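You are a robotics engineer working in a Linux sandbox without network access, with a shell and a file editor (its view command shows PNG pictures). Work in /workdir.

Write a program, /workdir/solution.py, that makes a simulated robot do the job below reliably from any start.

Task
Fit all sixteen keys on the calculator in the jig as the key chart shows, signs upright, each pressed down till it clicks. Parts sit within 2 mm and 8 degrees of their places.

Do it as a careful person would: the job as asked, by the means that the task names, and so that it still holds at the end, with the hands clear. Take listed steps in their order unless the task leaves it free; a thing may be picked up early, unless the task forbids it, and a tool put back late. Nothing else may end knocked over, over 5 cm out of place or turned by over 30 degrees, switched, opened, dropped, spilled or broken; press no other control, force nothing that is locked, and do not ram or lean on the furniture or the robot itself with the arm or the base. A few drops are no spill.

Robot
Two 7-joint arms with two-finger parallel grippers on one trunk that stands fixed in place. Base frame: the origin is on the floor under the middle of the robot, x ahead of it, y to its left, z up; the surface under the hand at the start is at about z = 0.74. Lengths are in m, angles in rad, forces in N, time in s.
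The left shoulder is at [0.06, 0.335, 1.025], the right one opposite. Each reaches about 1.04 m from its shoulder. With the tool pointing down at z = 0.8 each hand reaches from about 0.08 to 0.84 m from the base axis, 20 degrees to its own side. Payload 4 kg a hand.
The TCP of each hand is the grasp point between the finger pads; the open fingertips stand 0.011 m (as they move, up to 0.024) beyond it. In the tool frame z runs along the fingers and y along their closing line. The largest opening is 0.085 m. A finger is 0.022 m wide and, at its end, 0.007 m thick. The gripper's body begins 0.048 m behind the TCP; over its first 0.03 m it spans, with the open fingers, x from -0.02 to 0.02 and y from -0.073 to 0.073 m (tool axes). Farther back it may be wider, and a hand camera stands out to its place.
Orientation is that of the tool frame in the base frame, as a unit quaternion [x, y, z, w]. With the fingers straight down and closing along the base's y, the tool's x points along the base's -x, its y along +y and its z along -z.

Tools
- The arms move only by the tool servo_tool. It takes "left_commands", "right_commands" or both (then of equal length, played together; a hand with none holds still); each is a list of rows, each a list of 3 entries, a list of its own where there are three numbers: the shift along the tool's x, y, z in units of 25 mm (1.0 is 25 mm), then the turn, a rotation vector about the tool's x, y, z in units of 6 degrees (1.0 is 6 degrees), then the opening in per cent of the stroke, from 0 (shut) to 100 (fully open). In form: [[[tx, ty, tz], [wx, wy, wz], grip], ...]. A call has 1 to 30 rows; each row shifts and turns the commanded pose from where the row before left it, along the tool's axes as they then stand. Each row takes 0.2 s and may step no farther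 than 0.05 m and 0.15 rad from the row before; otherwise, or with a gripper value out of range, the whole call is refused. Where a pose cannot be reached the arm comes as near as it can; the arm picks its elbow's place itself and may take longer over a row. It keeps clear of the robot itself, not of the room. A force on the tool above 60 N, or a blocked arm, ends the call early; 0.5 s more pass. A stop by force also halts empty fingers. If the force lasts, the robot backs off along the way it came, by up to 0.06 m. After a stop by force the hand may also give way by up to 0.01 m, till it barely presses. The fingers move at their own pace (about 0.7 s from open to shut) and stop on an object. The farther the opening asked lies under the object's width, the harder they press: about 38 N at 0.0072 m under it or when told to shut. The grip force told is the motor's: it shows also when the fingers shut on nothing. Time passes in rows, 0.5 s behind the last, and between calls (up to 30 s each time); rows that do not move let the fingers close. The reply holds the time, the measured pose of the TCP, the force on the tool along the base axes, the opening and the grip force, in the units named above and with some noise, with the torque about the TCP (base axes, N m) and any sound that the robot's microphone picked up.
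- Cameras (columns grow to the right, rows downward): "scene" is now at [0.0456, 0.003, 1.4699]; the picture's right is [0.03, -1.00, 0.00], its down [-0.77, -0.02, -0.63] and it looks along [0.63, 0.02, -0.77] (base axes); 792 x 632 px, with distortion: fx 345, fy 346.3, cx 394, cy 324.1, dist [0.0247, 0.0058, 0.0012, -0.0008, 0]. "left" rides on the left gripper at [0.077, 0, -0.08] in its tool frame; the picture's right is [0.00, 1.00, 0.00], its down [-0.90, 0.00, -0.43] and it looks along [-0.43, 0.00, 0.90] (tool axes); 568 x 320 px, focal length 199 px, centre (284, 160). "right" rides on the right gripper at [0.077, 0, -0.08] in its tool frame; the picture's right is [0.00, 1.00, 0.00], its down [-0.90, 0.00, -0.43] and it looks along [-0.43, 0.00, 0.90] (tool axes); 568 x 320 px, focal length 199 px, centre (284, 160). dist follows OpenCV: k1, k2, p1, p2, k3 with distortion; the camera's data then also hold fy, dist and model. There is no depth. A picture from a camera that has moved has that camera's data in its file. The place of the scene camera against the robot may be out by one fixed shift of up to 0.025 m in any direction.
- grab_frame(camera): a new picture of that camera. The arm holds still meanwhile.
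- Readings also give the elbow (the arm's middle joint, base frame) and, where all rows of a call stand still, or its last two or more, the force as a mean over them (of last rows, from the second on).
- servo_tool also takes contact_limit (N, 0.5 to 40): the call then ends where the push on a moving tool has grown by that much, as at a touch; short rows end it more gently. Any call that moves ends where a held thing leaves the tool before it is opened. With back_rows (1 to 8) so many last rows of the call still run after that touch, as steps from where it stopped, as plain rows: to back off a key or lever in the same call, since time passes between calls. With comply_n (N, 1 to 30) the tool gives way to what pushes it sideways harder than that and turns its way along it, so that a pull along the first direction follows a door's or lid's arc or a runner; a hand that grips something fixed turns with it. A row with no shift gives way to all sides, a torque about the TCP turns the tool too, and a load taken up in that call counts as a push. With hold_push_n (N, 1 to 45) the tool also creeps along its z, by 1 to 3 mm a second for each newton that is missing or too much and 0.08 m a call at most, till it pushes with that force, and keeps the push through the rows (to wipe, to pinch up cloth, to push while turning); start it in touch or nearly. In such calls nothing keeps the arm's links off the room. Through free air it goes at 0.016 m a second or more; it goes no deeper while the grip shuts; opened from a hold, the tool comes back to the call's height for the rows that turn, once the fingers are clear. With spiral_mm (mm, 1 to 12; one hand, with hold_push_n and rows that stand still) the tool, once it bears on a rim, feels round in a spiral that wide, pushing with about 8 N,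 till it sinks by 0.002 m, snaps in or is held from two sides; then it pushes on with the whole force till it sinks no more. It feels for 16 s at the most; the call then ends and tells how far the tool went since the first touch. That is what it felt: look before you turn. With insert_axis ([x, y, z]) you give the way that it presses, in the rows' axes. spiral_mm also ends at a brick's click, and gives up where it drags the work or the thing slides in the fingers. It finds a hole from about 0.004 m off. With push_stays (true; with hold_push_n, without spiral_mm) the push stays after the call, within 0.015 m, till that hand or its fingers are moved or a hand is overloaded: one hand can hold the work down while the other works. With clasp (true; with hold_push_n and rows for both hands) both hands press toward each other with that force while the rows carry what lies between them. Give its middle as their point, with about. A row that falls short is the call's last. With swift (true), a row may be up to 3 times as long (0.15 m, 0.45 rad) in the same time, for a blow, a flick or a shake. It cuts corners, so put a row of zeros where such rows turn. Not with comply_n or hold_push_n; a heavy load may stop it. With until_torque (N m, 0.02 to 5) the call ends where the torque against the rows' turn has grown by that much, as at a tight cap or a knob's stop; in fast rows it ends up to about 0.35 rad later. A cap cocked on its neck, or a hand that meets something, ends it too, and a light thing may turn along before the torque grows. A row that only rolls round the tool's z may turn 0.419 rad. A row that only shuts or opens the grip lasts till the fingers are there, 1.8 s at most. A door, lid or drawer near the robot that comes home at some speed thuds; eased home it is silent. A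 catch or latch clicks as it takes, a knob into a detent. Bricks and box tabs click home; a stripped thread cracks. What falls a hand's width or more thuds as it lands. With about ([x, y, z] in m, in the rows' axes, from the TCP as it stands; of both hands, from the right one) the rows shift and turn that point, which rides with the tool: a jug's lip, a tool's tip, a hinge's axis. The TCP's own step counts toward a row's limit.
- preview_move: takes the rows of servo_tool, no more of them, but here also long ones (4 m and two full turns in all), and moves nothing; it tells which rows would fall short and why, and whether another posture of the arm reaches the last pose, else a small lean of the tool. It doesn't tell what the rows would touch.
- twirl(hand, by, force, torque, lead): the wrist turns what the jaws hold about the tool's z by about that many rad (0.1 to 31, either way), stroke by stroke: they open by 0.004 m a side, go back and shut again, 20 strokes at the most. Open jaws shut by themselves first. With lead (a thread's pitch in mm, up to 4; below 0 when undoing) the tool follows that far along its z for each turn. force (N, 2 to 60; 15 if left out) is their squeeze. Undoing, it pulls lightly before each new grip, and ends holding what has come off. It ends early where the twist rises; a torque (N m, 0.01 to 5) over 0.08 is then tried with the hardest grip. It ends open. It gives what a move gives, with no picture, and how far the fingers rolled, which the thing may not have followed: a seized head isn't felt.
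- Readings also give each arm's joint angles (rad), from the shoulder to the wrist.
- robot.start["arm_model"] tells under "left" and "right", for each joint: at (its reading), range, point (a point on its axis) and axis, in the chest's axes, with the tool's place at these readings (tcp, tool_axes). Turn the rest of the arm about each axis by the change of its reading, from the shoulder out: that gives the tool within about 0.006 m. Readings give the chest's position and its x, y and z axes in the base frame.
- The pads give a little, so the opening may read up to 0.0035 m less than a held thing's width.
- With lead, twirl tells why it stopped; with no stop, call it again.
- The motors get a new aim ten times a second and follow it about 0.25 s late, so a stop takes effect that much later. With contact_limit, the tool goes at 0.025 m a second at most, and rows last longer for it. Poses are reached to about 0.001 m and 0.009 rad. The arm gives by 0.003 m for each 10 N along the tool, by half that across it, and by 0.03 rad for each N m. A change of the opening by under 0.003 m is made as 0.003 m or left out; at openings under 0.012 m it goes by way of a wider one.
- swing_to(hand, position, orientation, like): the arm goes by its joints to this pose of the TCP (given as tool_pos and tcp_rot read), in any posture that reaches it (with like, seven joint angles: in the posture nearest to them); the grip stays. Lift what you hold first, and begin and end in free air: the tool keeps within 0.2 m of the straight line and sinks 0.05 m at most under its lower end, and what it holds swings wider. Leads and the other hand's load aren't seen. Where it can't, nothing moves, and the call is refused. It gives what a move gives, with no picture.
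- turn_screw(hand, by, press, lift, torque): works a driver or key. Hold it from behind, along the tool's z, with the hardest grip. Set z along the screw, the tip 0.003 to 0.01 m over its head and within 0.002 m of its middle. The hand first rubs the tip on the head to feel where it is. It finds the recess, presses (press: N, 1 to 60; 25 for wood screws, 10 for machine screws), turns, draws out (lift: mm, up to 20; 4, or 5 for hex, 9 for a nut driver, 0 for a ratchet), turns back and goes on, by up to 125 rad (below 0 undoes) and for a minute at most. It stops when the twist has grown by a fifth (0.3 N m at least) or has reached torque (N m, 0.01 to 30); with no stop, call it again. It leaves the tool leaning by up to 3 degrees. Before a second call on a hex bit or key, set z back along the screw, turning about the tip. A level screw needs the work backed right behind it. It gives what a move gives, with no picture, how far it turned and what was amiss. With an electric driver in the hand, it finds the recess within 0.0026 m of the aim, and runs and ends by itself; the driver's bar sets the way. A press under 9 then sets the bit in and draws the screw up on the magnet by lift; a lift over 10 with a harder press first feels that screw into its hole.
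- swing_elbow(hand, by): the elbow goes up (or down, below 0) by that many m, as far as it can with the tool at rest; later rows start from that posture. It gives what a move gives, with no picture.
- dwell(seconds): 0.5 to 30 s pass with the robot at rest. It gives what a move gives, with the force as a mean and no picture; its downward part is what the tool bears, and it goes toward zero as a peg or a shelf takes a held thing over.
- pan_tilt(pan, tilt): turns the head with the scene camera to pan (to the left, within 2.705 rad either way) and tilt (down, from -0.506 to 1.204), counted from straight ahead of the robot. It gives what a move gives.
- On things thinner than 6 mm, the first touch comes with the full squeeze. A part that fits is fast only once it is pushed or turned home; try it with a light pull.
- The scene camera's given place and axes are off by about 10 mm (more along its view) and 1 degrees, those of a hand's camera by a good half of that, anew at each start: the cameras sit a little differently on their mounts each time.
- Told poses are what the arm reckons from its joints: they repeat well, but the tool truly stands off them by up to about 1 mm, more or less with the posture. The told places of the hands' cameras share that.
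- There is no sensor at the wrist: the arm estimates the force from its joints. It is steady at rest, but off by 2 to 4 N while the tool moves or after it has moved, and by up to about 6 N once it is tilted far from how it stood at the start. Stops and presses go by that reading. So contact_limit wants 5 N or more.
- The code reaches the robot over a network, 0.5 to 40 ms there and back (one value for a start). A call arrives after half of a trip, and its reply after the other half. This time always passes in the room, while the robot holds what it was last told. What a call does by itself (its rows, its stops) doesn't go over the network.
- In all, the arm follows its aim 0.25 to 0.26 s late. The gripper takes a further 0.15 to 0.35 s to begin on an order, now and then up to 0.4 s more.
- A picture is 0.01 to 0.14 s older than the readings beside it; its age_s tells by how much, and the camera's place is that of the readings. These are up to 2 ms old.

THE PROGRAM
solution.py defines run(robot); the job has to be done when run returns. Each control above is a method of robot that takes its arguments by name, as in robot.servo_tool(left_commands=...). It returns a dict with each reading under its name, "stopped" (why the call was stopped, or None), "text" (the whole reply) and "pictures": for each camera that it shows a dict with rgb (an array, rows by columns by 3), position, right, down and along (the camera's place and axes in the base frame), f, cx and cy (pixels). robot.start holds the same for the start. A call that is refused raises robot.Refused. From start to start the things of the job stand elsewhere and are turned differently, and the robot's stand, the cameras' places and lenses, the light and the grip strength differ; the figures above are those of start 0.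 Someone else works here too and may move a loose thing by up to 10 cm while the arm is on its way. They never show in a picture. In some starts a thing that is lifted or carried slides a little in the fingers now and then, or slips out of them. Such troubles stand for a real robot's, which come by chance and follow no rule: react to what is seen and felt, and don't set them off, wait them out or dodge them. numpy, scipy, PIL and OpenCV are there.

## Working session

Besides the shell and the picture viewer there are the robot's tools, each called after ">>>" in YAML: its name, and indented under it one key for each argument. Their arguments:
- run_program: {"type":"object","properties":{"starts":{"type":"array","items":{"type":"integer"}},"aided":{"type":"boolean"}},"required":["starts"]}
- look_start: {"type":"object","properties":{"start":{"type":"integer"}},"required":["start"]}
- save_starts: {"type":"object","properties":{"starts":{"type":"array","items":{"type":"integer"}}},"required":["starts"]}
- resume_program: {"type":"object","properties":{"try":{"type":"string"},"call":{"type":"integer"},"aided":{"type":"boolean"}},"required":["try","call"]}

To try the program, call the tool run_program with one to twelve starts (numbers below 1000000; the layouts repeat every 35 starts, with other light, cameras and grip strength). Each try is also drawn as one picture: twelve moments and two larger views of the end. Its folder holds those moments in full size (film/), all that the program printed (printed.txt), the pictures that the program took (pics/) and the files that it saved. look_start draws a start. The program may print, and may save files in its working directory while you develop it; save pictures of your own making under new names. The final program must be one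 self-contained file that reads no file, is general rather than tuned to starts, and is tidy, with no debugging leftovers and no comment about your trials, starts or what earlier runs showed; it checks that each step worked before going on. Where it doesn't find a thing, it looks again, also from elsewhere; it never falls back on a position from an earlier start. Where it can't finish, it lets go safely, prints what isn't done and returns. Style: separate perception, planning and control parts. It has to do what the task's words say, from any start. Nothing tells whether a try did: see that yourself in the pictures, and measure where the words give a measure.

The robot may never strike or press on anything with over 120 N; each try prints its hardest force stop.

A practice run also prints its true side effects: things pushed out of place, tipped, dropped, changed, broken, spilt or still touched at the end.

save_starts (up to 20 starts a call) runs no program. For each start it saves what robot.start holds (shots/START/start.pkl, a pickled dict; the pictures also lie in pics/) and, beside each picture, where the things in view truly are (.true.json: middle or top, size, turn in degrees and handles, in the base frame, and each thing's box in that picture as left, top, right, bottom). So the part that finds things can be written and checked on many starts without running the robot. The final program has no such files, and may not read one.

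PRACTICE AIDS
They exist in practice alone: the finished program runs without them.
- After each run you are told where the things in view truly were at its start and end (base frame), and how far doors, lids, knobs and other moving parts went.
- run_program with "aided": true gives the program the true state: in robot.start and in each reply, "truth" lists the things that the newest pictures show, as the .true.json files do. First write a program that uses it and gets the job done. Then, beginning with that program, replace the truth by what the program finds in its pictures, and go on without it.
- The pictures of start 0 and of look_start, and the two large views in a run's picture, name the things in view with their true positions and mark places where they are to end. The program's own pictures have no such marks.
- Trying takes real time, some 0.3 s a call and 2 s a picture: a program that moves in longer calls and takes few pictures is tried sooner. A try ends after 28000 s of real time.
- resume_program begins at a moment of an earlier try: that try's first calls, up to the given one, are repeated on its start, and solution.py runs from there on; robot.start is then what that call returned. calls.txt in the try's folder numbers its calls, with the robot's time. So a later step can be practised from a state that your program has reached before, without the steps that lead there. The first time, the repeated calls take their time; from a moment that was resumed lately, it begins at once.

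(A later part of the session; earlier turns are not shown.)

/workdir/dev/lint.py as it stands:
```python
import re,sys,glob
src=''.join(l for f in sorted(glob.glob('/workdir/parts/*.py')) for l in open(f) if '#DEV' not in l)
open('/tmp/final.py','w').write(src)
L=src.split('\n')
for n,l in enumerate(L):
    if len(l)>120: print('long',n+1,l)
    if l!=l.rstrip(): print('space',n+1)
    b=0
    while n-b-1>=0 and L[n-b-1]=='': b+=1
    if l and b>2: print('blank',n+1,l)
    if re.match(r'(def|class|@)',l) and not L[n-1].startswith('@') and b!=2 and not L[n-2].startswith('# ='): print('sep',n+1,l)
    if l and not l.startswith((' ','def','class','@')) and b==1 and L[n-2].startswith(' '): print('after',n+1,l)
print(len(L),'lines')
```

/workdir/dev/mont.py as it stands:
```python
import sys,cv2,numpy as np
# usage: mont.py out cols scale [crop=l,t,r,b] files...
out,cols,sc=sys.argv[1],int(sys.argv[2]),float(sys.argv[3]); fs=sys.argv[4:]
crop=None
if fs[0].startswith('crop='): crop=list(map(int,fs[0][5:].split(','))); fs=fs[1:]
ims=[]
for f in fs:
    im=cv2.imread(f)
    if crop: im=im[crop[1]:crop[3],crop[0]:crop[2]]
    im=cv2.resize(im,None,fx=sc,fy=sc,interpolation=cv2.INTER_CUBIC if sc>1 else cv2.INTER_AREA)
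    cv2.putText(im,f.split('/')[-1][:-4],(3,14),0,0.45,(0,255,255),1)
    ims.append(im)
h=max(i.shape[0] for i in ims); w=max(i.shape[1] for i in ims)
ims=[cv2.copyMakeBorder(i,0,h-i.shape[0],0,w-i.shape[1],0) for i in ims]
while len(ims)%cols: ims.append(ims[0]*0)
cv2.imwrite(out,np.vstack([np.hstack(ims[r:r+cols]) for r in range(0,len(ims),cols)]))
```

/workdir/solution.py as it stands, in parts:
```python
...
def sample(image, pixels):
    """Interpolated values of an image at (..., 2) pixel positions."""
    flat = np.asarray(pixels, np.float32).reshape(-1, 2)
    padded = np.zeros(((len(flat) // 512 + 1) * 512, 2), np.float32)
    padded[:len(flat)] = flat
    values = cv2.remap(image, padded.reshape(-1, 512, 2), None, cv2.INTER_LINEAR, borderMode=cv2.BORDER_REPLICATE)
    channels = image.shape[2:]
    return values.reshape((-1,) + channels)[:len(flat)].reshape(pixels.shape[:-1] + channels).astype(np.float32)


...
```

```bash
cd /workdir && cat > dev/spot.py <<'EOF'
import glob, json, os
import numpy as np, cv2
d='runs/025_start980002'
P=np.array([0.43,-0.03,0.745])
rows=[]
for p in sorted(glob.glob(d+'/pics/*.json'), key=lambda p:int(os.path.basename(p).split('_')[0])):
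    c=json.load(open(p))
    if 'position' not in c: continue
    v=P-np.array(c['position']); z=v@np.array(c['along'])
    if z<=0: continue
    u=c['cx']+c['f']*(v@np.array(c['right']))/z; w=c['cy']+c['f']*(v@np.array(c['down']))/z
    im=cv2.imread(p[:-5]+'.png')
    if 10<u<im.shape[1]-10 and 10<w<im.shape[0]-10 and 'scene' not in p and np.linalg.norm(v)<0.3:
        rows.append((p,u,w,np.linalg.norm(v)))
print([(os.path.basename(r[0]),round(r[3],2)) for r in rows])
tiles=[]
for p,u,w,r in rows[:30]:
    im=cv2.imread(p[:-5]+'.png')
    cv2.circle(im,(int(u),int(w)),int(199*0.018/r),(0,0,255),1)
    im=cv2.copyMakeBorder(im,70,70,70,70,0)[int(w):int(w)+140,int(u):int(u)+140]
    im=cv2.resize(im,(230,230),interpolation=cv2.INTER_CUBIC)
    cv2.putText(im,os.path.basename(p)[:-5],(3,14),0,0.45,(0,255,255),1)
    tiles.append(im)
while len(tiles)%6: tiles.append(tiles[0]*0)
cv2.imwrite('dev/spot.png',np.vstack([np.hstack(tiles[i:i+6]) for i in range(0,len(tiles),6)]))
EOF
python3 dev/spot.py; python3 dev/lint.py; md5sum solution.py runs/025_start980002/solution.py runs/024_start700028/solution.py; grep -c . solution.py; grep -n "open(\|imread\|imwrite\|pickle\|truth" solution.py; for d in runs/024_* runs/025_*; do echo $d $(grep -c "left the tool\|slipped" $d/printed.txt) $(grep -c "has slid" $d/printed.txt) $(grep -c "no readable" $d/printed.txt) $(grep -c setback $d/printed.txt); done
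```

```text
[('028_right.json', np.float64(0.21)), ('032_right.json', np.float64(0.29)), ('035_right.json', np.float64(0.3)), ('038_right.json', np.float64(0.27)), ('066_left.json', np.float64(0.24)), ('069_left.json', np.float64(0.29)), ('073_left.json', np.float64(0.28)), ('111_right.json', np.float64(0.24)), ('114_right.json', np.float64(0.26)), ('134_left.json', np.float64(0.26)), ('138_left.json', np.float64(0.28)), ('207_left.json', np.float64(0.26)), ('216_left.json', np.float64(0.26)), ('260_right.json', np.float64(0.19)), ('263_right.json', np.float64(0.21)), ('268_right.json', np.float64(0.21)), ('272_right.json', np.float64(0.26)), ('288_right.json', np.float64(0.23)), ('291_right.json', np.float64(0.22)), ('296_right.json', np.float64(0.22)), ('301_right.json', np.float64(0.3)), ('312_right.json', np.float64(0.21)), ('315_right.json', np.float64(0.22)), ('320_right.json', np.float64(0.22)), ('325_right.json', np.float64(0.26)), ('339_right.json', np.float64(0.14)), ('342_right.json', np.float64(0.15)), ('347_right.json', np.float64(0.15)), ('352_right.json', np.float64(0.28)), ('366_right.json', np.float64(0.29)), ('379_right.json', np.float64(0.28)), ('392_right.json', np.float64(0.18)), ('395_right.json', np.float64(0.17)), ('401_right.json', np.float64(0.17)), ('405_right.json', np.float64(0.29)), ('417_right.json', np.float64(0.29)), ('420_right.json', np.float64(0.29)), ('426_right.json', np.float64(0.29)), ('443_right.json', np.float64(0.23)), ('446_right.json', np.float64(0.27)), ('465_left.json', np.float64(0.27)), ('468_left.json', np.float64(0.29)), ('474_left.json', np.float64(0.15)), ('478_left.json', np.float64(0.23)), ('486_left.json', np.float64(0.23)), ('490_left.json', np.float64(0.28)), ('502_left.json', np.float64(0.27)), ('505_left.json',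 np.float64(0.26)), ('514_left.json', np.float64(0.27)), ('629_right.json', np.float64(0.23)), ('654_right.json', np.float64(0.25)), ('669_right.json', np.float64(0.16)), ('672_right.json', np.float64(0.16)), ('675_right.json', np.float64(0.15)), ('680_right.json', np.float64(0.16)), ('683_right.json', np.float64(0.16)), ('689_right.json', np.float64(0.16)), ('700_right.json', np.float64(0.15)), ('703_right.json', np.float64(0.16)), ('706_right.json', np.float64(0.16)), ('711_right.json', np.float64(0.16)), ('716_right.json', np.float64(0.22)), ('727_right.json', np.float64(0.25)), ('730_right.json', np.float64(0.22)), ('737_right.json', np.float64(0.2)), ('740_right.json', np.float64(0.24)), ('745_right.json', np.float64(0.24)), ('757_right.json', np.float64(0.15)), ('760_right.json', np.float64(0.16)), ('763_right.json', np.float64(0.18)), ('768_right.json', np.float64(0.18)), ('817_right.json', np.float64(0.16)), ('820_right.json', np.float64(0.17)), ('823_right.json', np.float64(0.16)), ('827_right.json', np.float64(0.15)), ('831_right.json', np.float64(0.15)), ('838_right.json', np.float64(0.15)), ('847_right.json', np.float64(0.15)), ('850_right.json', np.float64(0.16)), ('853_right.json', np.float64(0.16)), ('858_right.json', np.float64(0.16)), ('862_right.json', np.float64(0.26)), ('879_right.json', np.float64(0.24)), ('882_right.json', np.float64(0.29))]
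2320 lines
1d3db5244abea1fe303f158fda83653d  solution.py
1d3db5244abea1fe303f158fda83653d  runs/025_start980002/solution.py
1d3db5244abea1fe303f158fda83653d  runs/024_start700028/solution.py
1890
runs/024_start350007 0 0 0 0
runs/024_start420012 3 1 0 4
runs/024_start490018 0 0 0 0
runs/024_start560020 0 0 1 1
runs/024_start630025 0 1 1 2
runs/024_start700028 0 0 0 0
runs/024_start770032 2 1 0 3
runs/024_start840014 0 0 0 0
runs/025_start105033 0 0 1 1
runs/025_start140006 0 0 0 0
runs/025_start175016 1 3 1 5
runs/025_start210010 0 0 0 0
runs/025_start245023 2 3 1 6
runs/025_start280029 0 0 0 0
runs/025_start910019 0 0 1 1
runs/025_start980002 0 0 0 1
```

View /workdir/dev/spot.png

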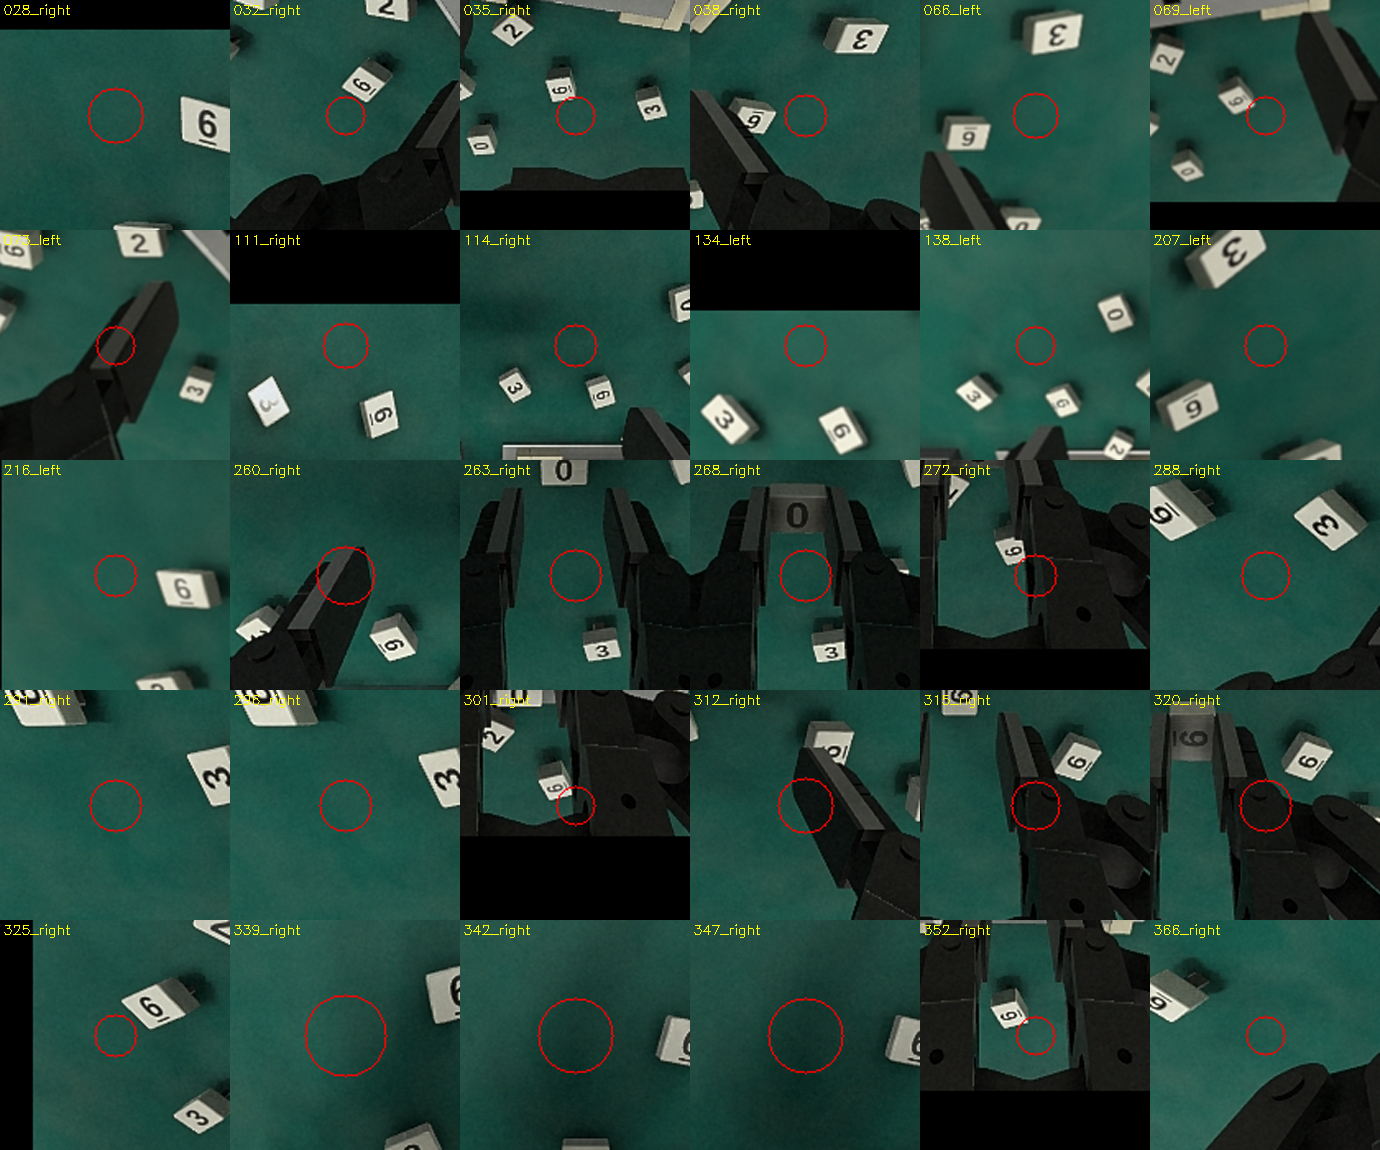

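```bash
cd /workdir && python3 dev/mont.py dev/spot2.png 4 0.62 $(for n in 629 654 669 672 675 680 683 689 700 703 706 711 716 727 730 737 740 745 757 760 817 820 823 827 831 838 847 850; do echo runs/025_start980002/pics/${n}_right.png; done)
```

```text
(no output)
```

View /workdir/dev/spot2.png

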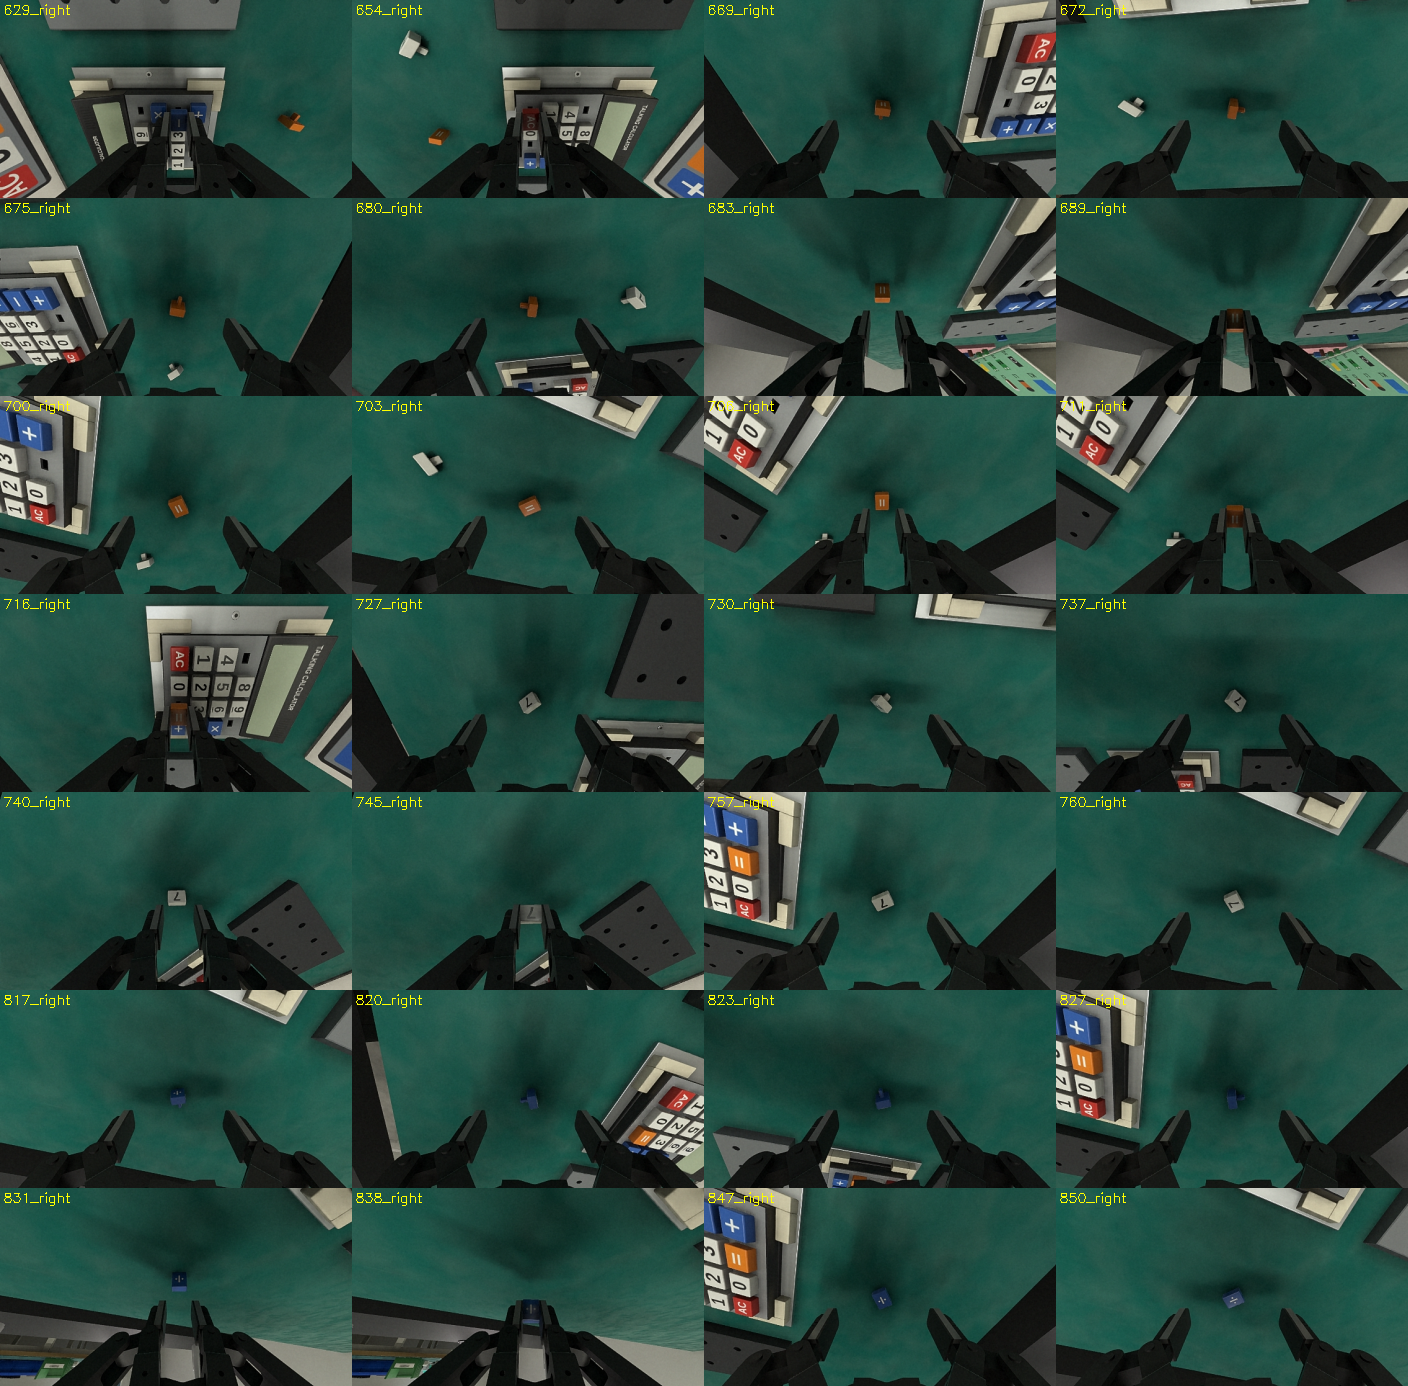

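```bash
cd /workdir && ls runs/025_start980002/pics/*.png | xargs -n1 basename | sort -n | awk -F_ '$1>760' | tr '\n' ' '; python3 dev/mont.py dev/spot3.png 4 0.62 $(ls runs/025_start980002/pics/*.png | awk -F/ '{split($NF,a,"_"); if (a[1]>768 && a[1]<=820) print}' | sort -t/ -k4 -n | head -20)
```

```text
763_right.png 768_right.png 772_right.png 788_right.png 791_right.png 795_right.png 798_right.png 802_right.png 807_right.png 817_right.png 820_right.png 823_right.png 827_right.png 831_right.png 838_right.png 847_right.png 850_right.png 853_right.png 858_right.png 862_right.png 879_right.png 882_right.png 885_right.png 
```

View /workdir/dev/spot3.png

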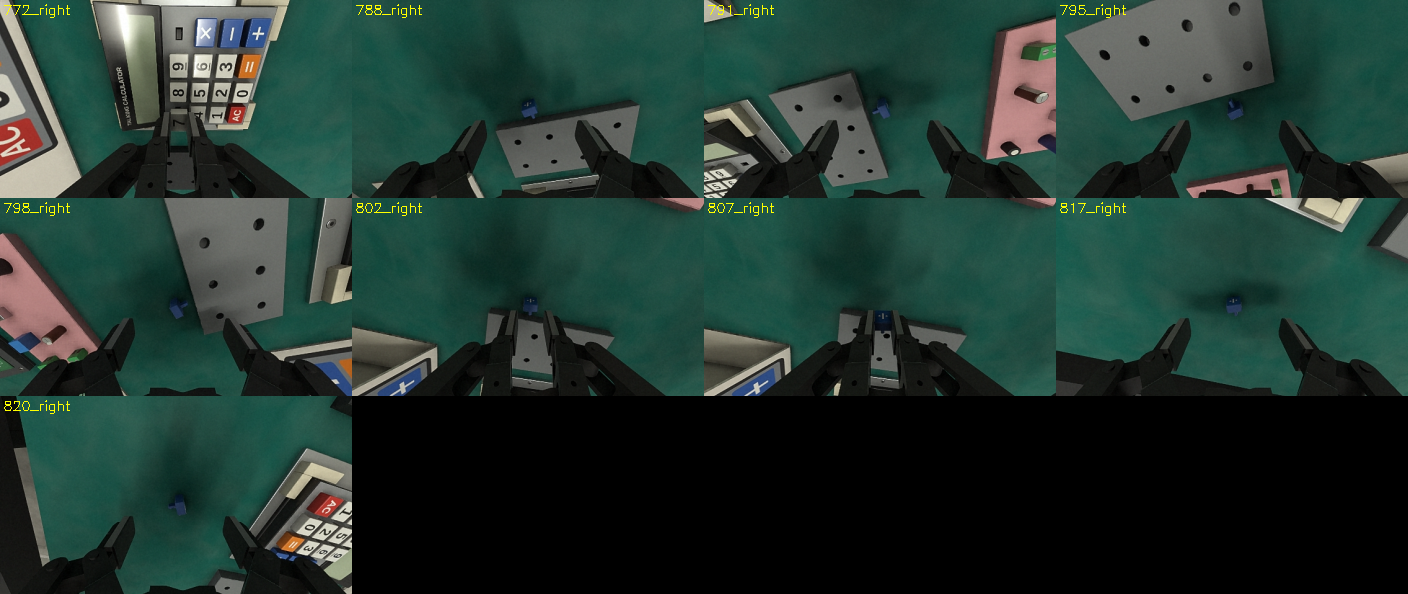

